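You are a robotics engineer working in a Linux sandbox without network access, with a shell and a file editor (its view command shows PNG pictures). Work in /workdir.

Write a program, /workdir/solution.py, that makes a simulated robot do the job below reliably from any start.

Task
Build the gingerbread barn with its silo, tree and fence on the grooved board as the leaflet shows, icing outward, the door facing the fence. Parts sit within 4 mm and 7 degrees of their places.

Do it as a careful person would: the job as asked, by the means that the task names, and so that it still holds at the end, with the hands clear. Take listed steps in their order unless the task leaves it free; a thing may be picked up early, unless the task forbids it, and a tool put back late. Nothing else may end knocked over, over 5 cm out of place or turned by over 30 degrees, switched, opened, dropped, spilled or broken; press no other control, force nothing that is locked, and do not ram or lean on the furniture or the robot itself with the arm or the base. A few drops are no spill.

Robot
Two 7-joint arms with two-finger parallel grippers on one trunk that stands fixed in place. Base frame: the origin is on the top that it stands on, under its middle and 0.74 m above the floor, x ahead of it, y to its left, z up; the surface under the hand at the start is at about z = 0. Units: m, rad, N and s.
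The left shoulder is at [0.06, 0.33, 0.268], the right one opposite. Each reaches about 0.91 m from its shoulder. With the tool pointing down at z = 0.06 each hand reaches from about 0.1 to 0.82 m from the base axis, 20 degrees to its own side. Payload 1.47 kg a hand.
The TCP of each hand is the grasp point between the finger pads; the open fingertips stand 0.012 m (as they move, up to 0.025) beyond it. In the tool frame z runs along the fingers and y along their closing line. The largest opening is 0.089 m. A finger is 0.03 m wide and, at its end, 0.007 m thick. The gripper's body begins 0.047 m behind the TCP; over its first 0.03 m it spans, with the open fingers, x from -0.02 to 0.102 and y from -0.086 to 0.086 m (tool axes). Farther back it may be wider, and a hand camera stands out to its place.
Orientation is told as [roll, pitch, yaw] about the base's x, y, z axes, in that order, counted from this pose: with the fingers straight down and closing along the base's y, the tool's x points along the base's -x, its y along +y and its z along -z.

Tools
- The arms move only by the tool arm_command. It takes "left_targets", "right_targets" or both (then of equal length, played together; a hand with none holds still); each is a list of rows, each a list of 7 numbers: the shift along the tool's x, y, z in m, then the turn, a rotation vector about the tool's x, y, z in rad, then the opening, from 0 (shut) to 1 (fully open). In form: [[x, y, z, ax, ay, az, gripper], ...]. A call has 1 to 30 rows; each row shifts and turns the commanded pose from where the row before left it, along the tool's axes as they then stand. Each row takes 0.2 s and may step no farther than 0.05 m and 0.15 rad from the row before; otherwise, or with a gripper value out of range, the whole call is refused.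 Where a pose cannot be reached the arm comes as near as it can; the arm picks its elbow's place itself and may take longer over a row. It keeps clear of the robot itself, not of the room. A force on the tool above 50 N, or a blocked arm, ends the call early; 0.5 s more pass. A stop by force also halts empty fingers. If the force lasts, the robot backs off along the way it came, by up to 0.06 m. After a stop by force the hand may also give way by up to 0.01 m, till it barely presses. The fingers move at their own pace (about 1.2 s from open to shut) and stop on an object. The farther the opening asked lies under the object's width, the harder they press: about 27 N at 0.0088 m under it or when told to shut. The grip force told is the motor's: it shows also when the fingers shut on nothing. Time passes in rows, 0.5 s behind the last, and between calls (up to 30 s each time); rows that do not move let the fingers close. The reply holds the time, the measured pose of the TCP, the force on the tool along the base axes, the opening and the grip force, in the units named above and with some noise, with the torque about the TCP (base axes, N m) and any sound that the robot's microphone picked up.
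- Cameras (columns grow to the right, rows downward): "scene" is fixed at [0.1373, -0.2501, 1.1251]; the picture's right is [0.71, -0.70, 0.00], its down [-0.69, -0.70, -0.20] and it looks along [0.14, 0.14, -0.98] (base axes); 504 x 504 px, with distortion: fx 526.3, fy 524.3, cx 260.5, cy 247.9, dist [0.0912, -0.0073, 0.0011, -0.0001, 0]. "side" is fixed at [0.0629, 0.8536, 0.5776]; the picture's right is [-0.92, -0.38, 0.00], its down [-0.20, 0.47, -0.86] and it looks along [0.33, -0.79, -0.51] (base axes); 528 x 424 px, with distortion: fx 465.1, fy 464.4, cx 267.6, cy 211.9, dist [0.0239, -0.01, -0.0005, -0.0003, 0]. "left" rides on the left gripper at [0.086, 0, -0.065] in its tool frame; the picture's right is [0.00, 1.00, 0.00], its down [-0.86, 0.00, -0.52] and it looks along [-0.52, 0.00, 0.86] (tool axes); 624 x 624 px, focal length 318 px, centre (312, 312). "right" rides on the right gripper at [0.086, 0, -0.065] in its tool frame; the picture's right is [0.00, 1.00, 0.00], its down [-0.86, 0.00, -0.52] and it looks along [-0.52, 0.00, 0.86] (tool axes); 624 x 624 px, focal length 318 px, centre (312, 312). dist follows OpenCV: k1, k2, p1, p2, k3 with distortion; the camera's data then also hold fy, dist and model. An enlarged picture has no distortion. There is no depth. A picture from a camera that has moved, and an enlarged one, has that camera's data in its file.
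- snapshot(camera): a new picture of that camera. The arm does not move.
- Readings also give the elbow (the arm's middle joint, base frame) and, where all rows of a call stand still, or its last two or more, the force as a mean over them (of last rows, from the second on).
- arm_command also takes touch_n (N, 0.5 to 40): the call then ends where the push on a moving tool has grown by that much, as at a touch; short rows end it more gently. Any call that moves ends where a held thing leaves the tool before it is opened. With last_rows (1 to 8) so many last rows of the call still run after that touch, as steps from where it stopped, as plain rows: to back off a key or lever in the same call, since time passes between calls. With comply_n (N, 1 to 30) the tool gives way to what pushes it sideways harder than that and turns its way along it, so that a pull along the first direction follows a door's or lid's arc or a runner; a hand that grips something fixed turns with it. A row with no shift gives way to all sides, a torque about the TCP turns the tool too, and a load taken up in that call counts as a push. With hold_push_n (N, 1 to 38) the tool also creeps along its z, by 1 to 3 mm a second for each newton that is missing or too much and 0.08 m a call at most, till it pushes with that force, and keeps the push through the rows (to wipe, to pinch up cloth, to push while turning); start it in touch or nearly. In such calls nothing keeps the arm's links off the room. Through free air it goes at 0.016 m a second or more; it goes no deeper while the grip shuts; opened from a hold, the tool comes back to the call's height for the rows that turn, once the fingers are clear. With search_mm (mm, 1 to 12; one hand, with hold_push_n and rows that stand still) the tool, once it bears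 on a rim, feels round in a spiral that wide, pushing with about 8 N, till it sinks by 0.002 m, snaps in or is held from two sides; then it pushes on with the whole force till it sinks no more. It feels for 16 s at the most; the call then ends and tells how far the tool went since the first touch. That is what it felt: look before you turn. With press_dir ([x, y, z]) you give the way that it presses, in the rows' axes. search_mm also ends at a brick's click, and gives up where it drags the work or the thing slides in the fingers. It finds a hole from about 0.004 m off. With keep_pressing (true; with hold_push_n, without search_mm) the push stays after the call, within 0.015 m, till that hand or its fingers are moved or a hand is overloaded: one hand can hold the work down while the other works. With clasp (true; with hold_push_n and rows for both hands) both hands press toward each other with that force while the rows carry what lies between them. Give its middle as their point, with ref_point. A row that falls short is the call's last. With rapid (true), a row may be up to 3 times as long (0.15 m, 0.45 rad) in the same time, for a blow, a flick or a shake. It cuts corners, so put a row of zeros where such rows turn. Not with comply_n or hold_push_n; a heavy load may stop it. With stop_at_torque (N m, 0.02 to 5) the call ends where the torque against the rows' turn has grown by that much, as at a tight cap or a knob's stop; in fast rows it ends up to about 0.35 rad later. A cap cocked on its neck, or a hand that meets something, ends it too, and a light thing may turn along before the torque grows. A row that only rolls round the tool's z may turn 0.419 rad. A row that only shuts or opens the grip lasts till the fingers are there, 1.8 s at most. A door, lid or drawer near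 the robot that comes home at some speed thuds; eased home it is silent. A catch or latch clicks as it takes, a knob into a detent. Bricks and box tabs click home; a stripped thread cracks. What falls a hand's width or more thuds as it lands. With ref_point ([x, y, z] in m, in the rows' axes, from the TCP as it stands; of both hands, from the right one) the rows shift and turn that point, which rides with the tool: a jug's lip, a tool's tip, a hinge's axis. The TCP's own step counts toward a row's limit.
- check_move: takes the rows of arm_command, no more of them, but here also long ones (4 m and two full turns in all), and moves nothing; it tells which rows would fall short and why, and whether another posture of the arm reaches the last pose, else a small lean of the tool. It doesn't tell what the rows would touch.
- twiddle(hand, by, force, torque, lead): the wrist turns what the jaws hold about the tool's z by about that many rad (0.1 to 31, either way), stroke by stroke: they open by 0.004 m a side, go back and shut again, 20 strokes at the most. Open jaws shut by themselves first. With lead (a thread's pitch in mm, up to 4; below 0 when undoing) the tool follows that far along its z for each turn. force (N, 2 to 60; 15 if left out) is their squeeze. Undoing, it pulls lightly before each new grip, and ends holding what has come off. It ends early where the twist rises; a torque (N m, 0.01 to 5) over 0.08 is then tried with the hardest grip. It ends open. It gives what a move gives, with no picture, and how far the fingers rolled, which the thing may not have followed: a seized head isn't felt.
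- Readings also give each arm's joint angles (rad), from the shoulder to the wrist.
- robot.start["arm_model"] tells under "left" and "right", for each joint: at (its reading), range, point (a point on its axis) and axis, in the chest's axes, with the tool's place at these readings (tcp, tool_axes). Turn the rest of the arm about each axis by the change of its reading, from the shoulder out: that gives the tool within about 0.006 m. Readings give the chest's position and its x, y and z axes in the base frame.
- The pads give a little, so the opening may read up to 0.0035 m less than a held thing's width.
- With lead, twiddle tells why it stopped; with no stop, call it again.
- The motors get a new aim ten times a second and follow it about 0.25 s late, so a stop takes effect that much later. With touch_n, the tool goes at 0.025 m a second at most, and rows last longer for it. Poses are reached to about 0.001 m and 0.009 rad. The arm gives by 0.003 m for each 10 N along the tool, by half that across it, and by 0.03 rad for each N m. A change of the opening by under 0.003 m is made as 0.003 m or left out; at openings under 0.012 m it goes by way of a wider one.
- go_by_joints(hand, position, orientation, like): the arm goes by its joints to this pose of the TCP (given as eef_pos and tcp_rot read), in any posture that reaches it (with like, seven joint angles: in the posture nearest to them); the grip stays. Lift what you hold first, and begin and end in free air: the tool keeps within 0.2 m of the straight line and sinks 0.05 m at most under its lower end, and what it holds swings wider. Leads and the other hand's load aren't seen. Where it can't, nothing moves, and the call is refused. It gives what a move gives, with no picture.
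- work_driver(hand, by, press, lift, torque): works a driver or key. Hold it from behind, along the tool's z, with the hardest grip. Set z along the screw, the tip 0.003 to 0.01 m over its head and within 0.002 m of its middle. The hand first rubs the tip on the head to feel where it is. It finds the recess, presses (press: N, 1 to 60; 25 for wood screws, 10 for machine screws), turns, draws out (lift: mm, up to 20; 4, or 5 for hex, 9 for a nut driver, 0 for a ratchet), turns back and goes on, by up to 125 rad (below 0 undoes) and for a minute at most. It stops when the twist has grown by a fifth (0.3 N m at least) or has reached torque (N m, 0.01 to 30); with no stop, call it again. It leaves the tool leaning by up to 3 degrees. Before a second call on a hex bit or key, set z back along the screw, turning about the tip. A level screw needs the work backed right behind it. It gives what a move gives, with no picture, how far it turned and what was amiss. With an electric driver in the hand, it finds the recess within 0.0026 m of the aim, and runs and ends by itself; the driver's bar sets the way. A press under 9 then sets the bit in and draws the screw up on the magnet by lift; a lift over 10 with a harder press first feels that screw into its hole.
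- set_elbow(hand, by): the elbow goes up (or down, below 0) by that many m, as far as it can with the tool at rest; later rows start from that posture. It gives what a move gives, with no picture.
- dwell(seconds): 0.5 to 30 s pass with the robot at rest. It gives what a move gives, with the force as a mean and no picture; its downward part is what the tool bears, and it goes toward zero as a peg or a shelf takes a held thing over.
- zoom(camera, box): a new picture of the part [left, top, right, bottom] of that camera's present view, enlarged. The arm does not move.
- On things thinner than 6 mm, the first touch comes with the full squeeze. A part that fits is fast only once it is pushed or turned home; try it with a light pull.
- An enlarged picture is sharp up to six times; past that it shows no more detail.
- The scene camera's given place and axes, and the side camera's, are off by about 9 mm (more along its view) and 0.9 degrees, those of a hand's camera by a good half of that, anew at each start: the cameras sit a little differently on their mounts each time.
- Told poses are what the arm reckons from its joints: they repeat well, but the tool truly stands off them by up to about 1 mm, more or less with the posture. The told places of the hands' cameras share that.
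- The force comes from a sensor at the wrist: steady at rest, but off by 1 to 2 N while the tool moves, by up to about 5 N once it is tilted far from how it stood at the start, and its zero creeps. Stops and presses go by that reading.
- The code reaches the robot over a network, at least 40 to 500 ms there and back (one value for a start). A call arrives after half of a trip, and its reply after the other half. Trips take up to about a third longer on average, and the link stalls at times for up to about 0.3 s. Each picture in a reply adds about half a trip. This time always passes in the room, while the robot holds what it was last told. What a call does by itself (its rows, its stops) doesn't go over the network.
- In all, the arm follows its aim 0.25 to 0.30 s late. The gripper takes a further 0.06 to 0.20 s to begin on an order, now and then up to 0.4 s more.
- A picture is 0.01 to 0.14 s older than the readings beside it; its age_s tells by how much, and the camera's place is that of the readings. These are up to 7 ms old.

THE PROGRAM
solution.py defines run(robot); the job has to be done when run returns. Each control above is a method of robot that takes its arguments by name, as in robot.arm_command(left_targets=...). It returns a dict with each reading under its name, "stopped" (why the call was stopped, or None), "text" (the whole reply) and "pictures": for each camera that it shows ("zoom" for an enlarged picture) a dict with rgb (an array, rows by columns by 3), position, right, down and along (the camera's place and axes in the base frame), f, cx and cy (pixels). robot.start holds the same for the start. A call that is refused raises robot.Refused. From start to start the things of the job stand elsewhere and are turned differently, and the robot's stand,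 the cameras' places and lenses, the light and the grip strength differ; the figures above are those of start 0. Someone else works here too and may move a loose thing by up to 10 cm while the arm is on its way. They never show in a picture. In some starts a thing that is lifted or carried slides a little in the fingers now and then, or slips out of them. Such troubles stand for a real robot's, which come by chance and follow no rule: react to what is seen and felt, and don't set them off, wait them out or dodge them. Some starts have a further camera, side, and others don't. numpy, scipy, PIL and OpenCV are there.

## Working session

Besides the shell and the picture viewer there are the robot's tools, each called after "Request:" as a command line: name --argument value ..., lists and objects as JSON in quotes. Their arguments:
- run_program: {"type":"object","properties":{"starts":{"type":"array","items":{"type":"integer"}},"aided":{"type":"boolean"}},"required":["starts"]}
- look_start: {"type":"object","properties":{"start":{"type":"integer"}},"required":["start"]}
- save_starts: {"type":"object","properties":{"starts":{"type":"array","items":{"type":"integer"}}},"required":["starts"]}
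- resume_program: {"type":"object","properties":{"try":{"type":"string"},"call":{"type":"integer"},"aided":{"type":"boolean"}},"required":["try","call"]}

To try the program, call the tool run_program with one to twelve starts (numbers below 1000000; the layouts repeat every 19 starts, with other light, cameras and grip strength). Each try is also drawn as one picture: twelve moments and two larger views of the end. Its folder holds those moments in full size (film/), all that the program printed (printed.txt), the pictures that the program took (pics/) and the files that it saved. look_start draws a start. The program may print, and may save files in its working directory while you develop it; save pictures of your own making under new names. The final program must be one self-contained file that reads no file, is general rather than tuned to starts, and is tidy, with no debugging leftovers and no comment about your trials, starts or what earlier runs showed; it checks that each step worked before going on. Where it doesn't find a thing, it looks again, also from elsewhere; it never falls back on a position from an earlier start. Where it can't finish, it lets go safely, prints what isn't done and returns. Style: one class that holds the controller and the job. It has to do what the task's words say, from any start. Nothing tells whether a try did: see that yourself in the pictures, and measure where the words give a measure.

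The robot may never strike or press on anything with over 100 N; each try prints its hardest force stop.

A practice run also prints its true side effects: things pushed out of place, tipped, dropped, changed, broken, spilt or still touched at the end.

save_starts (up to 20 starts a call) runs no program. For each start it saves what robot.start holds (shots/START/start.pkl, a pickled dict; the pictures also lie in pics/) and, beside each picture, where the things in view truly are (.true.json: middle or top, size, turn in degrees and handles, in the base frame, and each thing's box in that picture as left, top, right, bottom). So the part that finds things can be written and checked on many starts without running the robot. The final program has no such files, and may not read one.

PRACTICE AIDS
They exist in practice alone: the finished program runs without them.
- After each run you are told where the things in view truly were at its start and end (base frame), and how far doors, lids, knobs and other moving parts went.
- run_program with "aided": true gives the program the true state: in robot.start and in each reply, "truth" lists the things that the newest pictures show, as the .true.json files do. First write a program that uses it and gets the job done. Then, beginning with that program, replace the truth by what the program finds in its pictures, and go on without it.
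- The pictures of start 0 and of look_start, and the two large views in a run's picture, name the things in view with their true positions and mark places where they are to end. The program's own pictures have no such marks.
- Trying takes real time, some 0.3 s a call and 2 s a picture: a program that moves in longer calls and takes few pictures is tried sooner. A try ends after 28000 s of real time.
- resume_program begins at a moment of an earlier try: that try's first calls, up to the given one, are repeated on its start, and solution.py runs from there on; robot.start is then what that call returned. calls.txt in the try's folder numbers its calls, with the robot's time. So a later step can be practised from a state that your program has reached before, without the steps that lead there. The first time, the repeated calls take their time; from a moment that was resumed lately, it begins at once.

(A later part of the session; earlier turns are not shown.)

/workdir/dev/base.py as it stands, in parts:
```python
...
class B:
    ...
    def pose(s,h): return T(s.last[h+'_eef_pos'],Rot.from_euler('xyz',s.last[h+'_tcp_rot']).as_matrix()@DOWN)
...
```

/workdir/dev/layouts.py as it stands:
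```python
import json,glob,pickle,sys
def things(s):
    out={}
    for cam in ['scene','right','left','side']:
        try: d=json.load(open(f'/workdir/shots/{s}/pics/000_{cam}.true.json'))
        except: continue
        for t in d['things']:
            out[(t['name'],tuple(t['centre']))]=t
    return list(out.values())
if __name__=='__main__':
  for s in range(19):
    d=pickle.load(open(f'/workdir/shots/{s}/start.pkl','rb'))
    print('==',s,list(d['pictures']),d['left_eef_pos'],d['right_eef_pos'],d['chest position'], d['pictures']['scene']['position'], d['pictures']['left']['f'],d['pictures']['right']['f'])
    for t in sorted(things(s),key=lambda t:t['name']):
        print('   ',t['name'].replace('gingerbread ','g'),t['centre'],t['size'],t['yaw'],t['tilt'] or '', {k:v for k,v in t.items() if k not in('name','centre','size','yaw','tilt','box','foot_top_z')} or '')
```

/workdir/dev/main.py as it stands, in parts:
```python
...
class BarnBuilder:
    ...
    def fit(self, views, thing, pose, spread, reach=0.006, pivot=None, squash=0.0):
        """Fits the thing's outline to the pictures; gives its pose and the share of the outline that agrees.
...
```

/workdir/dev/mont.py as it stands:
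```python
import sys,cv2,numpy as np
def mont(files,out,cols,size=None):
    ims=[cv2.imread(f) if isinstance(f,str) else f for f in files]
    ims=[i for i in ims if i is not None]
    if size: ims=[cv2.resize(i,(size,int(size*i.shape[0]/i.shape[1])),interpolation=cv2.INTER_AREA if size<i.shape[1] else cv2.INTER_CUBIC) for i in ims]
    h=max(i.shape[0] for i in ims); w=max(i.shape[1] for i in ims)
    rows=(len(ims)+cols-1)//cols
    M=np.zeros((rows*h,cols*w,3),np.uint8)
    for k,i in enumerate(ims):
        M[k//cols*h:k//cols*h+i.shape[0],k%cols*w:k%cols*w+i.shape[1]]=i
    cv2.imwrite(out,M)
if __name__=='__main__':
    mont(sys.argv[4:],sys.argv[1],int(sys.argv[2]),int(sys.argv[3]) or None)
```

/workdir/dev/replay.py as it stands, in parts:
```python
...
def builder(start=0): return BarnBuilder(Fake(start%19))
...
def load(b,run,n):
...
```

```bash
cd /workdir; sed -n 1150,1520p dev/main.py
```

```text
        for side in (-1, 1) if by_faces else ():
            aside = frame(0.03 * UP) @ above @ spot(-50, 110 * side)
            way = [frame(0.03 * UP) @ above, aside]
            if not views and self.squeeze_cost(aside, grasp.opening, part, 0.02) < 1 and self.can_reach(hand, way):
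                self.move(hand, way)
                views.append(self.look(hand, self.corners(part)))
                self.move(hand, [way[0], above])
        if not self.refine(views + [self.look(hand, self.corners(part))], part):
            raise Trouble(f"the {part.name} is not where it was")
        take = part.pose @ grasp.pose
        self.move(hand, [take @ spot(z=35 - back)])
        self.send(hand, self.rows(hand, [take], 0.005) + self.still(hand, 2), touch_n=6)
        if norm((inv(take) @ self.tool(hand))[:3, 3]) > 0.003:
            raise Trouble(f"the fingers do not get round the {part.name}")
        held = inv(self.tool(hand)) @ part.pose
        self.squeeze(hand, part, grasp)
        if by_faces:
            normal = inv(grasp.pose)[1, :3] @ held[:3, :3].T
            held = frame(turn=np.cross(normal, (0, 1, 0))) @ held
            held[1, 3] = inv(grasp.pose)[1, 3]
        part.held, part.taken, part.down, part.slide, part.grasp = held, held, -self.tool(hand)[2, :3] * (1, 0, 1), 0, grasp
        part.base, part.seat, part.pose, part.refusals, self.load[hand] = None, None, None, 0, part
        part.tried.pop()
        self.move(hand, [frame(0.02 * UP) @ self.tool(hand)], 0.01)

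    def look_at_load(self, hand, seat):
        """Measures how the part lies in the fingers and where its seat is; tells whether a plate sits askew."""
        part, target = self.load[hand], self.where(seat)
        if not self.holding(hand):
            raise Trouble(f"the {part.name} slipped out")
        view = self.look(hand, np.vstack([apply(self.tool(hand), self.cargo(hand)), target[:3, 3]]), 0.01)
        by_faces = part.grasp.width < 8
        squash = 0 if by_faces or part.kind in ("stick", "dome") else min((self.opening(hand) + 0.3) / part.grasp.width - 1, 0)

        def merit(slide):
            pose = view.tool @ np.diag([1, 1 + squash, 1, 1]) @ frame(slide * MM * part.down) @ part.taken
            _, across, offsets, trust = self.measure(view, part, pose, 0.0015)
            weights = 1 + 4 * by_faces * (np.abs(across @ view.tool[:3, 1]) < 0.3)
            return weights @ (2 * trust * ramp(np.abs(offsets), 0.002, 0.0005) - 1), weights.sum()

        merits = {slide: merit(slide) for slide in range(-6, 41)}
        best = max(merits, key=merits.get)
        self.note("slide", part.name, best, merits[best][0], merits[part.slide], squash)
        if abs(best - part.slide) > 2 and merits[best][0] > merits[part.slide][0] + 0.2 * merits[part.slide][1] + 5:
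            part.slide = best
            self.note("SLID", part.name, best)
        guess, pivot = view.tool @ frame(part.slide * MM * part.down) @ part.taken, view.tool @ spot(z=12)
        if by_faces:
            spread, pivot = [1e-5, 2e-4, 1e-5, 0.003, 1e-5, 0.003, 0.1], view.tool @ spot(86, 0, -65)
        elif part.slide or part.grasp.rough:
            spread = [0.0015, 0.001, 0.0015, 0.03, 0.08, 0.03, 0.1]
        else:
            spread = [0.0004, 0.0007, 0.0004, 0.01, 0.01, 0.01, 0.1]
        pose, support = self.fit([view], part, guess, spread, 0.004 + 0.004 * (spread[0] > 0.001), pivot, squash)
        self.note("in hand", part.name, support, (pose[:3, 3] - guess[:3, 3]) @ view.tool[:3, :3],
                  turn_of(pose @ inv(guess)) @ view.tool[:3, :3])
        part.pose = pose if support > 0.5 else guess
        part.held = inv(view.tool) @ part.pose
        if seat.base is not None:
            pose, support = self.fit([view], seat.base, seat.base.pose, [0.001, 0.001] + [1e-5] * 3 + [0.003, 1e-4],
                                     0.002, frame(target[:3, 3]))
            self.note("near seat", support, (pose @ seat.pose)[:3, 3] - target[:3, 3])
            if support > 0.4:
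                self.shift(seat.base, pose)
        _, across, offsets, trust = self.measure(view, part, part.pose, 0.006)
        ends = (np.abs(across @ view.tool[:3, 1]) < 0.3) & (trust > 0.3)
        self.note("ends", offsets[ends]) if by_faces else None
        return by_faces and (np.abs(offsets[ends]) > 0.0018).sum() > 2

    def hop(self, part, seat, heights):
        """The sideways shift at which to try a seat next, after stops at these heights; None if all are tried."""
        line, axes = [0, 1, -1, 2, -2, 3, -3], self.where(seat)[:3, :2].T
        if seat.base is not None and seat.base.kind == "rack":
            return line[len(heights)] * MM * seat.base.pose[:3, 1] if len(heights) < 7 else None
        if part.kind == "wall":
            on_rim, wedged, on_gable = np.bincount(np.digitize(heights, (0.014, 0.055)), minlength=3)
            hopeful = on_rim < 5 and not wedged and on_gable < min(1 + 2 * len(part.tried), 5)
            return np.array([1.1 * line[on_gable], 0.9 * line[on_rim]]) * MM @ axes if hopeful else None
        grid = sorted(((i + j / 2, j * 0.87) for i in range(-3, 4) for j in range(-3, 4)),
                      key=lambda p: np.hypot(p[0], 1.2 * p[1]))
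        spacing = 0.7 if part.kind == "silo" else 1.1
        return np.multiply(grid[len(heights)], spacing * MM) @ axes if len(heights) < 19 else None

    def place(self, hand, seat):
        """Lines the held part up over its seat and lowers it; tells whether it came to bear on the bottom."""
        part = self.load[hand]

        def over():
            return self.hover(self.where(seat) @ inv(part.held), seat)

        def level_goal(height, aside=0):
            """The tool as it is turned now, with the part's foot that high over the seat."""
            pose = self.tool(hand)
            foot = self.where(seat)[:3, 3] + aside + lead * (height > 0.0025)
            pose[:3, 3] += foot + height * out - (pose @ part.held)[:3, 3]
            return pose

        axes = (self.where(seat) @ inv(seat.pose))[:3, :3]
        out, lead = axes @ seat.out, axes @ seat.lead
        self.travel(hand, frame(0.025 * out) @ over())
        if seat.base is not None:
            views = [self.look(hand, self.corners(seat.base))]
            if not self.refine(views, seat.base, 0.004) and self.in_sight(views, seat.base) and not part.grasp.rough:
                self.note("doubt", seat.base.name)
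                if self.fit(views, seat.base, seat.base.pose, [1e-3] * 7, 0.002)[1] < 0.25:
                    raise Trouble(f"the {seat.base.name} is not where it was")
        self.look_at_load(hand, seat)
        self.move(hand, [frame(0.015 * out) @ over(), over()], 0.004, touch_n=5)
        heights = []
        while (aside := self.hop(part, seat, heights)) is not None:
            if self.look_at_load(hand, seat) and len(heights) > 2 and seat.base is self.board:
                break
            if norm(turn_of(over() @ inv(self.tool(hand))) * (0.3, 0.3, 1)) > 0.004:
                self.move(hand, [frame(0.006 * out) @ over() @ frame(turn=(0.03, 0, 0)), frame(0.006 * out) @ over(),
                                 over()])
                self.look_at_load(hand, seat)
            stops = [(seat.depth + 0.007, 0.003), (seat.depth + 0.002, 0.002), (seat.depth - 0.003, 0.0006)]
            stops += [(0.016, 0.003)] * (seat.depth > 0.03) + [(-0.009, 0.001)]
            rows, last = [], self.tool(hand)
            for height, step in stops:
                rows += self.rows(hand, [level_goal(height, aside)], step, start=last)
                last = level_goal(height, aside)
            stopped = self.send(hand, rows, touch_n=2)
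            height = (self.tool(hand)[:3, 3] - level_goal(0)[:3, 3]) @ out
            self.note("lowered", part.name, len(heights), bool(stopped), height * 1000, aside,
                      (self.tool(hand)[:3, 3] - level_goal(0)[:3, 3]) @ self.where(seat)[:3, :3])
            if stopped and (seat.base is None or height < min(0.005, seat.depth / 2 + 5e-4)):
                part.pose, part.base, part.lost = self.where(seat), seat.base, False
                part.seat = seat if seat.base is self.board else None
                return True
            heights.append(height)
            self.move(hand, [frame(out * (seat.depth + 0.014 - height)) @ self.tool(hand)])
        return False

    def release(self, hand, away=UP):
        self.set_opening(hand, self.load[hand].grasp.width + 8)
        self.load[hand] = None
        clear = frame(away * 0.03) @ self.tool(hand)
        self.move(hand, [clear, frame(0.04 * UP) @ clear], 0.015)

    def set_down(self, hand):
        """Empties a hand after a setback: at a station if it can, else on a free spot of the table."""
        part = self.load[hand]
        part.pose = None
        if not self.holding(hand):
            self.load[hand] = None
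            return
        stations = self.stations(part, part.grasp.rough)
        costs = [self.efforts(part, self.where(s), [part.grasp], False)[HANDS.index(hand), 0]
                 + norm(turn_of(self.where(s) @ inv(self.tool(hand) @ part.held))) for s in stations]
        for cost, station in sorted(zip(costs, stations), key=lambda pair: pair[0])[:6]:
            if cost < 50 and part.refusals < 2 and self.way_to(hand, self.hover(self.where(station) @ inv(part.held), station)):
                part.refusals += 1
                if self.place(hand, station):
                    return self.release(hand)
        for place in self.free_spots(part):
            goal = frame(turn=heading(self.tool(hand)) * UP) @ TOOL_DOWN
            goal[:3, 3] = place[:3, 3] + (0.03 - apply(goal, self.cargo(hand))[:, 2].min()) * UP
            way = self.way_to(hand, goal)
            if way:
                self.move(hand, way)
                self.send(hand, self.rows(hand, [frame(-0.04 * UP) @ goal], 0.002), touch_n=2)
                return self.release(hand)
        raise Trouble(f"the {part.name} cannot be set down")

    def sits(self, part, seat):
        """Whether the part is well within what is allowed of this seat."""
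        error = inv(self.where(seat)) @ part.pose
        axis = {"silo": 2, "dome": 2, "stick": 1}.get(part.kind)
        angle = norm(turn_of(error)) if axis is None else np.arccos(np.clip(error[axis, axis], -1, 1))
        return norm(apply(error, part.shape.middle) - part.shape.middle) < 0.0035 and angle < 6 * DEG

    def inspect(self, views, part):
        """Measures a part in its seat; one that is not there is to be put in again."""
        if not self.in_sight(views, part):
            return
        plate = part.kind in (*PLATES, "fence")
        pose, support = part.pose, 0
        for lean in (0, -0.07, 0.07, -0.14, 0.14) if plate else (0,):
            if support < 0.6:
                found = self.fit(views, part, part.pose @ frame(turn=(lean, 0, 0)),
                                 [0.001, 0.001, 0.0005, 0.02, 0.005, 0.02, 0.1 if plate else 1e-4], 0.004)
                pose, support = found if found[1] > support + 0.1 * (lean != 0) else (pose, support)
        error = inv(self.where(part.seat)) @ pose
        self.note("inspect", part.name, support, error[:3, 3], turn_of(error))
        part.pose = pose if support > 0.5 else part.pose
        if support < 0.3:
            part.seat, part.pose, part.base, part.lost = None, None, None, True
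        elif not self.sits(part, part.seat):
            part.seat = None

    def audit(self):
        """Inspects what is built from all round, but for the parts that others cover."""
        views = self.close_ups(np.vstack([self.corners(t) for t in self.things if t.seat or t is self.board]),
                               heading(self.board.pose) + np.array([-100, 20, 140]) * DEG, 0.33)
        if not views:
            raise Trouble("the board cannot be looked at")
        self.refine(views, self.board, 0.003)
        for part in [t for name in ORDER[::-1] for t in self.things if t.name == name and t.seat]:
            if not any(other.seat for other in self.things if other.kind == COVERS.get(part.kind)):
                self.inspect(views, part)

    def install(self, part):
        """Brings a part to its seat, by way of stations where it must."""
        stays = []
        for _ in range(9):
            if part.kind in ("gable", "wall", "fence") and not part.read and abs(part.pose[2, 1]) < 0.5:
                self.read_icing(self.close_ups(self.corners(part), heading(part.pose) + np.array([90, -90]) * DEG), part)
                if not part.read:
                    part.lost = True
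                    raise Trouble(f"the icing of the {part.name} does not show")
            stays.append(part.pose)
            option = self.plan(part, stays)
            self.pick(option.hand, part, option.grasp)
            if not self.place(option.hand, option.seat):
                part.tried.append(option.grasp.pose)
                self.set_down(option.hand)
                if part.lost:
                    raise Trouble(f"the {part.name} does not go in")
                stays.clear()
                continue
            self.release(option.hand, unit(self.hover(np.eye(4), option.seat)[:3, 3]))
            if part.seat:
                views = [self.look(option.hand, np.vstack([self.corners(part), apply(part.pose, [(0, 0, -0.02)])]), 0.02)]
                self.refine(views, self.board, 0.002)
                self.inspect(views, part)
                if part.seat or part.lost:
                    return
                stays.clear()
        raise Trouble(f"the {part.name} does not get to its place")

    def overview(self, swing):
        """Pictures of the whole table: from both hands, high up and all round, and from the fixed camera."""
        views = []
        for hand in HANDS:
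            self.climb(hand)
            self.set_opening(hand, 18)
        for hand in HANDS:
            self.make_room(hand)
            for azimuth, radius, wrist in LOOKOUTS:
                if self.fly(hand, SIDES[hand] * (azimuth + swing) * DEG, radius, 0.47,
                            SIDES[hand] * (wrist - 2 * swing) % 360 * DEG):
                    views.append(self.look(hand))
        height, width = self.robot.start["pictures"]["scene"]["rgb"].shape[:2]
        picture = self.robot.zoom(camera="scene", box=[0, 0, width, height])["pictures"]["zoom"]
        pose = frame(picture["position"])
        pose[:3, :3] = np.c_[picture["right"], picture["down"], picture["along"]]
        return views + [self.make_view("scene", picture, pose)]

    def still_there(self, views, thing):
        maps = [self.evidence(view, thing) for view in views]
        chosen = self.clearest(views, maps, thing.shape, thing.pose, 2)
        support = self.fit(chosen, thing, thing.pose, [0.002, 0.002, 3e-4, 0.002, 0.002, 0.02, 1e-4], 0.004)[1]
        self.note("still there", thing.name, support)
        return support > (0.2 if thing.kind == "roof" else 0.35)

    def follow(self, views, holder):
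        """Finds the board or a holder anew if it was moved; what stands on it goes along."""
        old = holder.pose
        if old is not None and not self.still_there(views, holder):
            holder.pose = None
            new = holder.pose if self.find(views, holder) else old
            holder.pose = old
            self.shift(holder, new @ spot(yaw=np.pi * (holder is not self.board and new[:3, 0] @ old[:3, 0] < 0)))

    def seek(self, views, thing):
        """Looks for a thing whose place is not known; a part that has come to lie in a seat is left there."""
        upright = not thing.lost or thing.kind in HOLDERS
        thing.read, thing.name = False, thing.kind
        if upright and self.find(views, thing) or thing.kind in ORDER and self.track_down(views, thing):
            thing.lost = False
            if thing is self.next_part():
                thing.seat = next((seat for seat in self.seats(thing) if self.sits(thing, seat)), None)
                thing.base = self.board if thing.seat else thing.base

    def survey(self):
        """Looks over the table, again from elsewhere if need be, till it is known where every thing of the kit is."""
        holders = [t for t in self.things if t.kind in HOLDERS.values()]
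        parts = self.things[1 + len(holders):]
        for swing in (0, 14, -8):
            views = self.overview(swing)
            self.follow(views, self.board)
            if self.board.pose is None and not self.find(views, self.board):
                continue
            for hand in sorted(set(HANDS) - self.calibrated):
                self.carve(views)
                self.calibrate(hand)
            for view in views[:-1]:
                view.pose = view.tool @ self.mount[view.hand]
            seen = self.fit(views[-1:], self.board, self.board.pose, [0.02, 0.02] + [1e-4] * 3 + [0.03, 1e-4], 0.025)[0]
            views[-1].pose = self.board.pose @ inv(seen) @ views[-1].pose
            for holder in holders:
                self.follow(views, holder)
                if holder.pose is None:
                    self.find(views, holder)
            if any(part.seat for part in parts):
                self.audit()
            for part in parts:
                if part.pose is not None and not part.seat and (part.lost or not self.still_there(views, part)):
                    part.pose, part.lost = None, True
            near = []
            if any(part.pose is None and HOLDERS.get(part.kind) == "rack" for part in parts):
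                for rack in [t for t in holders if t.kind == "rack" and t.pose is not None]:
                    near += self.close_ups(apply(rack.pose, np.vstack(block(-50, 50, -65, 65, 0, 95)) * MM),
                                           heading(rack.pose) + np.array([90, -90]) * DEG)
            for part in [part for part in parts if part.pose is None]:
                self.seek(views + near, part)
            for part in parts:
                if part.pose is not None and part.base and not part.read and part.kind in ("gable", "wall", "fence"):
                    self.read_icing(near, part)
            self.carve(views)
            if all(thing.pose is not None for thing in self.things):
                return
        raise Trouble("the " + ", ".join(t.name for t in self.things if t.pose is None) + " cannot be found")

    # ------------------------------------------------------------------ the job

    def pending(self):
        """The parts that are not in their places yet, in the leaflet's order."""
        return [t for name in ORDER for t in self.things if t.name == name and not t.seat]

    def next_part(self):
        return next(iter(self.pending()), None)

    def empty_hands(self):
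        for hand in HANDS:
            if self.load[hand] is not None:
                self.set_down(hand)

    def assemble(self):
        """Puts the parts in one by one; looks the work over before the roof goes on and at the end."""
        for _ in range(len(KIT)):
            part = self.next_part()
            if part is not None:
                self.install(part)
            following = self.next_part()
            if following is None or following.kind == "roof" and part.kind in ("gable", "wall"):
                self.audit()
            for part in self.pending():
                if part.lost:
                    raise Trouble(f"the {part.name} did not stay in its place")
            if not self.pending():
                return
        raise Trouble("parts keep leaving their places")

    def attempt(self, *steps):
        """Does the steps in turn; tells whether all of them went well, and prints why not."""
        try:
            for step in steps:
                step()
        except (Trouble, self.robot.Refused, ValueError) as trouble:
            print(f"Setback: {trouble}.")
            self.note("TROUBLE", trouble)
            return False
        return True

    def build(self):
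        done = any(self.attempt(self.empty_hands, self.survey, self.assemble) for _ in range(SETBACKS))
        any(self.attempt(self.empty_hands) for _ in range(2))
        for hand in HANDS:
            self.attempt(lambda: self.park(hand))
        missing = ", ".join(part.name for part in self.pending()) or "the last look at the work"
        print("The barn is built." if done else f"Not done: {missing}.")


def run(robot):
    BarnBuilder(robot).build()
```

```bash
cd /workdir; cat dev/debug.py; cat dev/ed.py; cat dev/p.sh; cat dev/chk.py; cat dev/dry.py
```

```text
import pickle, time, traceback, sys
np.set_printoptions(precision=2, suppress=True, linewidth=200)
KINDS = {"grooved cake board": "board", "door gable": "gable", "window gable": "gable", "gingerbread wall": "wall", "gingerbread roof": "roof",
         "peppermint stick": "stick", "gingerbread silo": "silo", "candy dome": "dome", "gingerbread tree": "tree", "gingerbread fence": "fence", "biscuit rest": "rack", "candy rest": "rest"}
LOG = []
QUIET = False


def log(*words):
    LOG.append(" ".join(map(str, words)))
    if len(LOG) % 10 == 0: flush()


def flush():
    open("log.txt", "w").write("\n".join(LOG) + "\n")


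class Spy:
    def __init__(self, robot):
        self.r = robot; self.start = robot.start; self.Refused = robot.Refused; self.n = 0; self.seen = []; self.last = None
    def __getattr__(self, name):
        def call(**kw):
            self.n += 1
            r = getattr(self.r, name)(**kw)
            if r.get("pictures"): self.last = list(r["pictures"].values())[0]; self.seen = r.get("truth") or []
            extra = [l for l in r["text"].split("\n") if not l.startswith(("left_", "right_", "chest", "t:")) and "allow a turn" not in l and "every row" not in l and "times; it has" not in l and l.strip() and "as much as was asked" not in l]
            if extra and name not in ("snapshot", "zoom"): log(f"   [{self.n} {name}]", " | ".join(extra)[:230])
            return r
        return call


class Debug(BarnBuilder):
    def note(self, *words):
        def f(w):
            if isinstance(w, (float, np.floating)): return f"{w:.4g}"
            if isinstance(w, np.ndarray): return str(w * 1000)
            if isinstance(w, tuple): return str(np.array(w) * 1000)
            return str(w)
        log(f"[{self.robot.n} t={self.readings['t']}]", *map(f, words))
    def send(self, hand, rows, **o):
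        before = self.readings[hand + "_grasp_force"], self.opening(hand)
        r = super().send(hand, rows, **o)
        now = self.readings[hand + "_grasp_force"], self.opening(hand)
        if self.load[hand] is not None and rows[-1][6] == getattr(self, "_g", None) and (abs(now[0] - before[0]) > 2.5 or abs(now[1] - before[1]) > 0.9): log(f"[{self.robot.n}] GRIP CHANGED", before, now)
        self._g = rows[-1][6]
        q = self.readings[hand + '_joint angles']
        if abs(q[2]) > 0.6 and len(rows) > 8: log(f'[{self.robot.n}] swivel', hand, np.array(q), np.array(self.readings[hand + '_elbow']))
        return r
    def dump(self, v):
        hand = v.hand
        state = [(t.name, t.kind, t.pose, t.held, bool(t.seat)) for t in self.things]
        pickle.dump(dict(pic={k: x for k, x in self.robot.last.items() if k != "rgb"}, pose=v.pose, tool=getattr(v, "tool", None), hand=hand, opening=hand and self.opening(hand), things=state, truth=self.robot.seen,
                         load=[i for i, t in enumerate(self.things) if hand and t is self.load[hand]], n=self.robot.n, mount=self.mount), open(f"view{self.robot.n:04d}.pkl", "wb"))
    def install(self, part):
        save_state(self, part.name)
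        super().install(part)
    def survey(self):
        if self.calibrated: save_state(self, "survey")
        super().survey()
    def make_view(self, *a):
        v = super().make_view(*a)
        self.dump(v)
        return v
    def look(self, hand, *a, **k):
        v = super().look(hand, *a, **k)
        self.dump(v)
        p = self.load[hand]
        if p is not None and self.robot.seen:
            mine = apply(v.tool @ p.held, p.shape.middle)
            c = [t for t in self.robot.seen if KINDS.get(t["name"]) == p.kind]
            if c:
                t = min(c, key=lambda t: norm(t["centre"] - mine))
                log("      truth-in-hand", (t["centre"] - mine) @ v.tool[:3, :3] * 1000, "yaw", round(wrap(t["yaw"] * DEG - heading(v.tool @ p.held)) / DEG, 1), "tilt", t["tilt"], "open", round(self.opening(hand), 1))
        return v


def from_truth(self, truth):
    def pose_of(t):
        kind = KINDS[t["name"]]
        z = 20 if kind == "stick" else t["foot_top_z"][0] / MM
        return spot(t["centre"][0] / MM, t["centre"][1] / MM, z, (t["yaw"] + (90 if kind == "rest" else 0)) * DEG)
    def add(name, kind, pose):
        if not any(u.kind == kind and u.pose is not None and norm(u.pose[:2, 3] - pose[:2, 3]) < 0.03 for u in self.things):
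            t = [u for u in self.things if u.kind == kind and u.pose is None][0]; t.name, t.pose = name, pose
    for t in truth:
        kind = KINDS.get(t["name"])
        if kind:
            add(t["name"] if kind == "gable" else kind, kind, pose_of(t))
            continue
        a, b, c = t["size"]; yaw = t["yaw"] * DEG
        u, v = np.moveaxis((CELLS - t["centre"][:2]) @ [[np.cos(yaw), -np.sin(yaw)], [np.sin(yaw), np.cos(yaw)]], -1, 0)
        h = (abs(u) < a / 2 + 0.005) * (v < b / 2) * np.clip((v + b / 2) / (0.65 * b), 0, 1) * c if "leaflet" in t["name"] else (np.hypot(u, v) < a / 2 + 0.005) * c
        self.heights = np.maximum(self.heights, h)
    for t in list(self.things):
        for kind, base, z in (("stick", "rest", 20), ("wall", "rack", 6)):
            if t.kind == kind: add(base, base, t.pose @ spot(z=-z))
    for t in self.things:
        if t.kind in HOLDERS: t.base = min([u for u in self.things if u.kind == HOLDERS[t.kind]], key=lambda u: norm(u.pose[:3, 3] - t.pose[:3, 3]))


class SurveyOnly(Debug):
    def build(self):
        self.survey()
        save_state(self, "end")


def save_state(self, name):
    state = {k: v for k, v in self.__dict__.items() if k not in ("robot", "hand_shapes")}
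    state["start"] = {k: v for k, v in self.robot.start.items()}
    pickle.dump(state, open(f"state{self.robot.n:04d}_{name.replace(' ', '_')}.pkl", "wb"))


def run(robot, cls=None):
    spy = Spy(robot)
    b = None
    try:
        b = (cls or MODE)(spy)
        b.build()
    except Exception as e:
        log(traceback.format_exc())
        print("EXC", repr(e)[:100])
    log("cpu", time.process_time())
    flush()
    print("seated", sum(bool(t.seat) for t in b.things), "hops", sum("lowered" in l for l in LOG), "slides", sorted({(l.split()[3], l.split()[-1]) for l in LOG if "SLID" in l}))



class Resumed(Debug):
    """Goes on from a state that an earlier run saved."""
    def __init__(self, robot):
        state = pickle.load(open(RESUME, "rb"))
        now = robot.start; robot.start = state.pop("start")
        super().__init__(robot)
        state.pop('shapes'); self.__dict__.update(state); self.readings.update(now)
        for t in self.things: t.shape = self.shapes[t.kind]; t.refusals = 0
        self.skip = "survey" not in RESUME
    def survey(self):
        if not self.skip: super().survey()
        self.skip = False
"""Small helpers for editing dev/main.py."""
P='/workdir/dev/main.py'
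class S: s=open(P).read()
def sub(a,b,new):
    i=S.s.index(a); j=S.s.index(b,i+1); S.s=S.s[:i]+new+S.s[j:]
def rep(a,new):
    assert S.s.count(a)==1,(S.s.count(a),a); S.s=S.s.replace(a,new)
def save():
    compile(S.s,P,'exec'); open(P,'w').write(S.s); print(S.s.count('\n'),'lines')
#!/bin/bash
# p.sh RUN [grep pattern] [width]
sed 's/  */ /g' /workdir/runs/$1/log.txt | cut -c1-${3:-150} | grep -E "${2:-.}"
"""Compares a survey's state with the truth of its layout."""
import sys; sys.path.insert(0,'/workdir/dev')
from surv import *
from layouts import things
def check(run):
    n=int(run.split('start')[1]); f=sorted(glob.glob(f'/workdir/runs/{run}/state*.pkl'))
    if not f: return print(run,'no state')
    st=pickle.load(open(f[0],'rb')); T=things(n%19); out=[]
    for th in st['things']:
        name={'rack':'wall','rest':'stick'}.get(th.kind,th.kind)
        t=min([t for t in T if KINDS.get(t['name'])==name],key=lambda t:norm(np.array(t['centre'][:2])-th.pose[:2,3]))
        per=360 if th.kind in('board','gable','wall') else 180
        dy=(t['yaw']-heading(th.pose)/DEG+per/2)%per-per/2
        out.append(f"{th.name[:4]} {norm(th.pose[:2,3]-t['centre'][:2])*1000:.0f}"+(f"/{dy:.0f}" if th.kind not in('dome','silo') and abs(dy)>1.5 else '')+(' WRONG' if th.kind=='gable' and th.name!=t['name'] else ''))
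    print(run,' '.join(out))
    return st
if __name__=='__main__':
    for r in sys.argv[1:]: check(r)
"""Offline dry run of the planner with a kinematic stand-in for the arms."""
import sys,os; sys.path.insert(0,'/workdir/dev'); os.chdir('/tmp')
exec(open('/workdir/dev/main.py').read()+open('/workdir/dev/debug.py').read())
exec("class K:\n"+open('/workdir/dev/kin2.txt').read())
from layouts import things
class Fake:
    Refused=KeyError
    def __init__(s,n): s.start=pickle.load(open(f'/workdir/shots/{n}/start.pkl','rb')); s.n=0
class Dry(K,BarnBuilder):
    out=[]
    def note(self,*w):
        if w[0]=='plan': self.out.append(f"{w[1][:4]}:{w[2][0]}{w[3] or ''}/{w[4]:.1f}"+(f"@{w[5]:.0f}" if w[5] else ''))
    def follow(self,hand,poses):
        q=np.array(self.readings[hand+'_joint angles']); last=self.tool(hand)
        for row in self.rows(hand,poses,0.08,0.4):
            last=last@frame(row[:3],row[3:6])
            q=q*[1,1,0.8,1,1,1,1]
            q=self.joints_for(hand,last,q)
            if q is None: self.why='ik'; return None
            skin=apply(last,self.hand_model(30).skin[::4])
            for c,r in [(b,0.065) for b in self.shoulder.values()]+[(np.array([-0.03,0]),0.05)]:
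                if ((norm(skin[:,:2]-c,axis=1)<r)&(skin[:,2]<0.4)).any(): self.why='base'; return None
        return q
    def can_reach(self,hand,poses): self.robot.n+=1; return self.follow(hand,poses) is not None
    def move(self,hand,poses,*a,**k):
        q=self.follow(hand,poses)
        if q is None: raise Trouble('move '+self.why+str(np.array(self.readings[hand+'_joint angles']))+hand+str(poses[-1][:3,2:].T))
        self.readings[hand+'_joint angles']=q; self.readings[hand+'_eef_pos']=poses[-1][:3,3]
        self.readings[hand+'_tcp_rot']=Rotation.from_matrix((poses[-1]@inv(TOOL_DOWN))[:3,:3]).as_euler('xyz')
    def go_by_joints(self,hand,az,r,h,w):
        p=self.post(hand,az,r,h,w); q=self.joints_for(hand,p,np.array([-SIDES[hand]*az,-0.3,0,1.8,0,1.3,SIDES[hand]*(w-np.pi)]))
        if q is None: self.out.append('nofly'); return False
        self.Q.append(q)
        self.readings[hand+'_joint angles']=q; self.readings[hand+'_eef_pos']=p[:3,3]; self.readings[hand+'_tcp_rot']=[0,0,heading(p)]
        return True
    Q=[]
    def look(self,hand,*a): self.looks+=1; return 1
    def adjust_mount(self,hand,views): self.out.append(f"cal{len(views)}")
    def pick(self,hand,part,grasp):
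        self.travel(hand,part.pose@grasp.pose@spot(z=-80)); self.move(hand,[part.pose@grasp.pose]); part.held=inv(grasp.pose); part.pose=part.base=None; self.load[hand]=part; part.grasp=grasp
        self.move(hand,[frame(0.02*UP)@self.tool(hand)])
    def place(self,hand,seat):
        part=self.load[hand]; g=self.where(seat)@inv(part.held); self.travel(hand,self.hover(g,seat)); self.move(hand,[g])
        part.pose,part.base=self.where(seat),seat.base; part.seat=seat if seat.base is self.board else None; return True
    def set_opening(self,*a): pass
    def inspect(self,*a): return True
    def refine(self,*a): return True
for n in map(int,sys.argv[1:]) if sys.argv[1:] else range(19):
    b=Dry(Fake(n)); b.out=[]; b.looks=0; t0=time.time()
    from_truth(b,things(n))
    for t in b.things: t.read=True
    try:
        for h in HANDS: b.climb(h)
        for h in HANDS: b.calibrate(h)
        for name in ORDER:
            for part in [t for t in b.things if t.name==name]: b.install(part)
    except Trouble as e: b.out.append('!!'+str(e)+' '+'>'.join(f.name+str(f.lineno) for f in traceback.extract_tb(e.__traceback__)[1:]))
    print(n,' '.join(b.out),f"({b.robot.n} checks, {time.time()-t0:.0f}s)",flush=True)

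Q=np.array(Dry.Q); print(Q.min(0),Q.max(0),Q.mean(0))
```

```bash
cd /workdir; cat dev/replay.py; cat dev/surv.py; cat dev/boarderr.py; cat dev/show.py; dev/p.sh 039_start28 "refine board|near seat|lowered|inspect|plan" 130 | sed -n 1,70p
```

```text
"""Offline replay of the views of a run."""
import sys,glob,json,pickle,numpy as np,cv2
sys.path.insert(0,'/workdir/dev')
from main import *
np.set_printoptions(precision=2,suppress=True,linewidth=200)
class Fake:
    def __init__(s,start=0): s.start=pickle.load(open(f'/workdir/shots/{start}/start.pkl','rb'))
def builder(start=0): return BarnBuilder(Fake(start%19))
def index(run):
    out={}
    for f in sorted(glob.glob(f'{run}/pics/*.json')):
        if 'true' in f: continue
        j=json.load(open(f)); out.setdefault((tuple(j['position']),tuple(j['along']),round(j['f'],1),round(j['cx'],1),j.get('age_s')),f[:-5]+'.png')
    return out
_idx={}
def load(b,run,n):
    d=pickle.load(open(f'{run}/view{n:04d}.pkl','rb'))
    if run not in _idx: _idx[run]=index(run)
    p=d['pic']; f=_idx[run][(tuple(p['position']),tuple(p['along']),round(p['f'],1),round(p['cx'],1),p.get('age_s'))]
    p=dict(p); p['rgb']=cv2.imread(f)[:,:,::-1].copy()
    v=b.make_view(d['hand'] or 'scene',p,d['pose']); v.hand,v.tool=d['hand'],d['tool']
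    if d['hand']: v.fingers=b.hand_model(d['opening'])
    b.things=[]
    for name,kind,pose,held,seat in d['things']:
        if kind not in b.shapes: kind='dome'; pose=None
        t=SimpleNamespace(name=name,kind=kind,shape=b.shapes[kind],pose=pose,base=None,seat=None,held=held,stays=[]); b.things.append(t)
        if kind=='board': b.board=t
    v.d=d; v.file=f; v.raw=p['rgb']
    return v
def views(run): return [int(f[-8:-4]) for f in sorted(glob.glob(f'{run}/view*.pkl'))]
def draw(b,v,thing,pose,im=None,reach=0.002,up=2):
    if im is None: im=cv2.resize(v.raw[:,:,::-1],None,fx=up,fy=up,interpolation=cv2.INTER_CUBIC)
    pts,ac,off,tr=b.measure(v,thing,pose,reach)
    for p,q,t in zip(b.project(v,pts),b.project(v,pts+ac*off[:,None]),tr):
        cv2.circle(im,tuple(((p+0.5)*up-0.5).round().astype(int).tolist()),int(up>2)*2+1,(0,255,0),-1)
        if t>0.3: cv2.circle(im,tuple(((q+0.5)*up-0.5).round().astype(int).tolist()),int(up>2)*2+1,(255,0,255),-1)
    return im
import sys; sys.path.insert(0,'/workdir/dev')
from replay import *
import time
KINDS = {"grooved cake board": "board", "door gable": "gable", "window gable": "gable", "gingerbread wall": "wall", "gingerbread roof": "roof",
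         "peppermint stick": "stick", "gingerbread silo": "silo", "candy dome": "dome", "gingerbread tree": "tree", "gingerbread fence": "fence", "biscuit rest": "rack", "candy rest": "rest"}
RUNS=['030_start0','029_start1','026_start2','030_start3','029_start4']+[f'030_start{i}' for i in range(5,13)]
def lookouts(run,cls=BarnBuilder):
    n=int(run.split('start')[1]); b=cls(Fake(n%19)); run='/workdir/runs/'+run; vs=[]; truth={}
    for k in views(run):
        v=load(b,run,k); vs.append(v)
        for t in v.d['truth']: truth[(t['name'],tuple(t['centre']))]=t
        if v.hand is None: break
    b.things=cls(Fake(n%19)).things; b.board=b.things[0]
    return b,vs,list(truth.values())
def mounts(run):
    run='/workdir/runs/'+run; return pickle.load(open(f'{run}/view{views(run)[-1]:04d}.pkl','rb'))['mount']
import sys; sys.path.insert(0,'/workdir/dev')
from surv import *
from layouts import things
for run in sys.argv[1:]:
    T=[t for t in things(int(run.split('start')[1])%19) if 'board' in t['name']][0]; out=[]
    for f in sorted(glob.glob(f'/workdir/runs/{run}/state*.pkl'))[:13]:
        st=pickle.load(open(f,'rb')); p=st['things'][0].pose; e=(p[:3,3]-[*T['centre'][:2],0])*1000
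        hand=min(HANDS,key=lambda h:norm(np.array(st['readings'][h+'_eef_pos'])-p[:3,3]))
        out.append(f"{hand[0]}({e[0]:.1f},{e[1]:.1f},{e[2]:.1f})")
    print(run[-2:],' '.join(out))
import sys; sys.path.insert(0,'/workdir/dev')
from replay import *
from mont import mont
run=sys.argv[1]; b=builder(int(run.split('start')[1])); ims=[]
overlay='-n' not in sys.argv
for n in [int(a) for a in sys.argv[2:] if a!='-n']:
    v=load(b,run,n); im=cv2.resize(v.raw[:,:,::-1],None,fx=1.25,fy=1.25,interpolation=cv2.INTER_CUBIC)
    for t in b.things:
        P=t.pose
        if any(b.things[i] is t for i in (v.d['load'] or [])): P=v.tool@t.held
        if P is not None and overlay: draw(b,v,t,P,im,up=1.25)
    cv2.putText(im,str(n),(5,25),0,0.8,(255,255,0),2); ims.append(im)
mont(ims,'/tmp/m.png',2 if len(ims)<=4 else 3,None if len(ims)<=4 else 560)
[131 t=241.4] plan window gable right 0 0.5835 0
[146 t=266.0] refine board 0.8165 [ 0.26 -0.07 -0.11] [-5.43 -5.18 1.95]
[147 t=266.0] near seat 0.8941 [ 0.01 0.03 -0. ]
[149 t=269.2] near seat 0.8947 [-0.14 -0.01 -0. ]
[151 t=271.3] near seat 0.9257 [-0.07 0.01 0. ]
[152 t=277.8] lowered window gable 0 True 0.5961 [0. 0. 0.] [-0.68 -0.35 0.6 ]
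[156 t=282.1] refine board 0.864 [ 0.12 -0.08 0.16] [ 0.21 -2.11 0.45]
[156 t=282.1] inspect window gable 0.9669 [-0.53 -0.32 0.06] [-0.53 -1.58 0.18]
[164 t=296.9] plan door gable left 0 2.945 20
[183 t=326.6] refine board 0.7845 [-0.19 0.74 -0.73] [ 0.36 1.33 -1.93]
[184 t=326.6] near seat 0.8957 [-0.09 -0.16 0. ]
[186 t=329.7] near seat 0.8224 [-0.19 0.22 0. ]
[187 t=336.2] lowered door gable 0 True 0.4646 [0. 0. 0.] [-0.47 -0.22 0.46]
[191 t=340.7] refine board 0.8045 [ 0.06 -0.18 0.06] [0.91 0.17 0.01]
[191 t=340.7] inspect door gable 0.9128 [ 0.04 -0.2 0.15] [-0.09 1.05 -4.32]
[199 t=356.9] plan wall right 0 1.242 20
[218 t=383.5] refine board 0.7728 [0.49 0.13 0.84] [-4.02 -0.95 1.45]
[219 t=383.5] near seat 0.9035 [ 0.01 0.03 -0. ]
[221 t=386.8] near seat 0.8392 [-0.27 -0.29 0. ]
[223 t=398.4] lowered wall 0 True -0.1494 [0. 0. 0.] [-0.02 -0.42 -0.15]
[227 t=402.6] refine board 0.6256 [ 0.38 0.07 -0.19] [-0.79 0.03 0.38]
[227 t=402.6] inspect wall 0.9839 [-0.01 -0.23 -0.01] [ 5.06 0.11 -2.62]
[283 t=487.6] plan wall left 32 8.928 55
[304 t=521.4] near seat 0.9688 [-0.05 -0.14 0. ]
[306 t=524.5] near seat 0.9464 [-0.2 0.25 0. ]
[307 t=530.6] lowered wall 0 True -0.1201 [-0. -0. 0.] [-0.53 -0.42 -0.12]
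[317 t=549.1] plan wall right 0 0.159 0
[332 t=570.0] refine board 0.7426 [-0.34 0.37 0.33] [-3.91 -0.54 -1.66]
[333 t=570.0] near seat 0.9318 [ 0.14 -0.1 -0. ]
[335 t=573.3] near seat 0.9354 [-0.2 -0.25 -0. ]
[337 t=584.4] lowered wall 0 True -0.02748 [0. 0. 0.] [-0.09 0.13 -0.03]
[341 t=589.0] refine board 0.5509 [ 0.51 -0.2 -0.1 ] [-2.19 -1.02 0.44]
[341 t=589.0] inspect wall 1 [ 0. 0.28 -0.02] [-6.22 0.02 -0.66]
[360 t=628.9] refine board 0.7426 [-0.83 0.78 -0.16] [-0.74 -0.28 0.21]
[360 t=628.9] inspect wall 0.9339 [ 0.51 -0.42 0.96] [0.62 0.68 3.15]
[360 t=628.9] inspect wall 0.8158 [-0.68 0.37 -0.06] [-7.92 -0.2 -1.84]
[360 t=628.9] inspect door gable 0.9329 [ 0.01 -0.35 0.55] [-0.17 -2.43 -4.9 ]
[360 t=628.9] inspect window gable 0.6263 [-0.2 1.78 0.87] [18.25 -6.53 18.12]
[364 t=637.3] plan roof left 0 3.203 28
[424 t=745.5] refine board 0.7696 [-0.13 0.1 0.06] [-0.75 -0.31 -0.21]
[424 t=745.5] inspect wall 1 [ 0.51 -0.49 0.61] [-0.99 -0.39 2.3 ]
[424 t=745.5] inspect wall 0.8052 [-0.67 0.24 -0.21] [-6.25 0.06 -2.26]
[424 t=745.5] inspect door gable 0.9448 [ 0.2 -0.43 0.3 ] [-0.49 -2.16 -5. ]
[424 t=745.5] inspect window gable 0.6083 [-0.49 1.91 0.59] [31.01 -2.49 3.5 ]
[447 t=801.5] plan roof right 0 2.125 15
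[459 t=821.1] refine board 0.6265 [-2.86 -1.84 -0.05] [-0.18 -0.63 0.54]
[460 t=821.1] near seat 0.7341 [-0.05 0.04 0. ]
[462 t=824.7] near seat 0.5992 [-0.1 0.3 -0. ]
[463 t=830.0] lowered roof 0 True 1.629 [0. 0. 0.] [-1.47 0.33 1.63]
[467 t=834.4] refine board 0.585 [ 0.72 0.07 -0.05] [-0.45 -0.18 0.88]
[467 t=834.4] inspect roof 0.8167 [-0.36 -1.2 0.6 ] [-2.53 0.22 21.01]
[474 t=850.3] plan roof left 0 1.579 0
[485 t=870.1] refine board 0.7104 [ 2.95 0.87 -0.32] [-2.4 -1.4 -1.15]
[486 t=870.1] near seat 0.7 [-0.19 -0.29 -0. ]
[488 t=873.4] near seat 0.2574 [-0.12 0.45 0. ]
[490 t=875.5] near seat 0.2476 [-0.02 0.07 0. ]
[491 t=880.8] lowered roof 0 True 0.2275 [0. 0. 0.] [ 1.22 -0.41 0.23]
[495 t=885.1] refine board 0.5378 [0.41 0.07 0.21] [ 0.33 -0.78 1.09]
[499 t=892.5] plan stick left 0 3.184 0
[510 t=912.0] refine board 0.8529 [-0.85 0.27 -0.25] [ 1.04 0.55 -0.06]
[511 t=912.0] near seat 1 [ 0.02 -0.05 -0. ]
[513 t=915.4] near seat 0.9265 [ 0.61 0.44 -0. ]
[514 t=920.9] lowered stick 0 True 1.659 [0. 0. 0.] [-0.25 -0.28 1.66]
[518 t=925.3] refine board 0.5362 [-0.43 -1.19 0.56] [0.77 0.18 6.76]
[518 t=925.3] inspect stick 0.9839 [-0.3 0.65 0.18] [12.02 0.01 -0.18]
[525 t=941.7] plan silo right 0 0.8251 0
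[536 t=960.6] refine board 0.727 [ 0.47 0.2 -0.11] [ 2.43 0.61 -7.8 ]
[537 t=960.6] near seat 0.6901 [ 0.07 -0.51 0. ]
[539 t=964.0] near seat 0.5608 [-0.08 0.05 0. ]
[540 t=970.5] lowered silo 0 True 0.2709 [0. 0. 0.] [0.36 0.19 0.27]
```

```bash
cd /workdir; cat > /tmp/t1.py <<'E'
import sys; sys.path.insert(0,'/workdir/dev')
from replay import *
b=builder(28); run='runs/039_start28'
for n in (459,467,485):
    v=load(b,run,n); B=b.board
    for reach,sp in ((0.002,0.001),(0.002,0.0002),(0.004,0.01)):
        p,s=b.fit([v],B,B.pose,[sp,sp,1e-5,1e-5,1e-5,3*sp,1e-4],reach)
        print(n,reach,sp,round(s,2),(p[:3,3]-B.pose[:3,3])*1000)
    p,s=b.fit([v],B,B.pose,[1e-6]*7,0.002); print('  fixed',s)
E
python3 /tmp/t1.py; python3 dev/show.py runs/039_start28 459 460 467 485
```

```text
459 0.002 0.001 0.6 [ 0.13 -1.28 -0.  ]
459 0.002 0.0002 0.6 [ 0.16 -1.23  0.  ]
459 0.004 0.01 0.63 [-2.94 -1.83 -0.  ]
  fixed 0.16945996275605213
467 0.002 0.001 0.59 [ 0.68  0.06 -0.  ]
467 0.002 0.0002 0.57 [0.56 0.02 0.  ]
467 0.004 0.01 0.58 [ 0.68  0.09 -0.  ]
  fixed 0.48828125
485 0.002 0.001 0.7 [ 2.95  0.89 -0.  ]
485 0.002 0.0002 0.44 [-0.02  0.4  -0.  ]
485 0.004 0.01 0.7 [ 2.96  0.89 -0.  ]
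  fixed 0.38144329896907214
```

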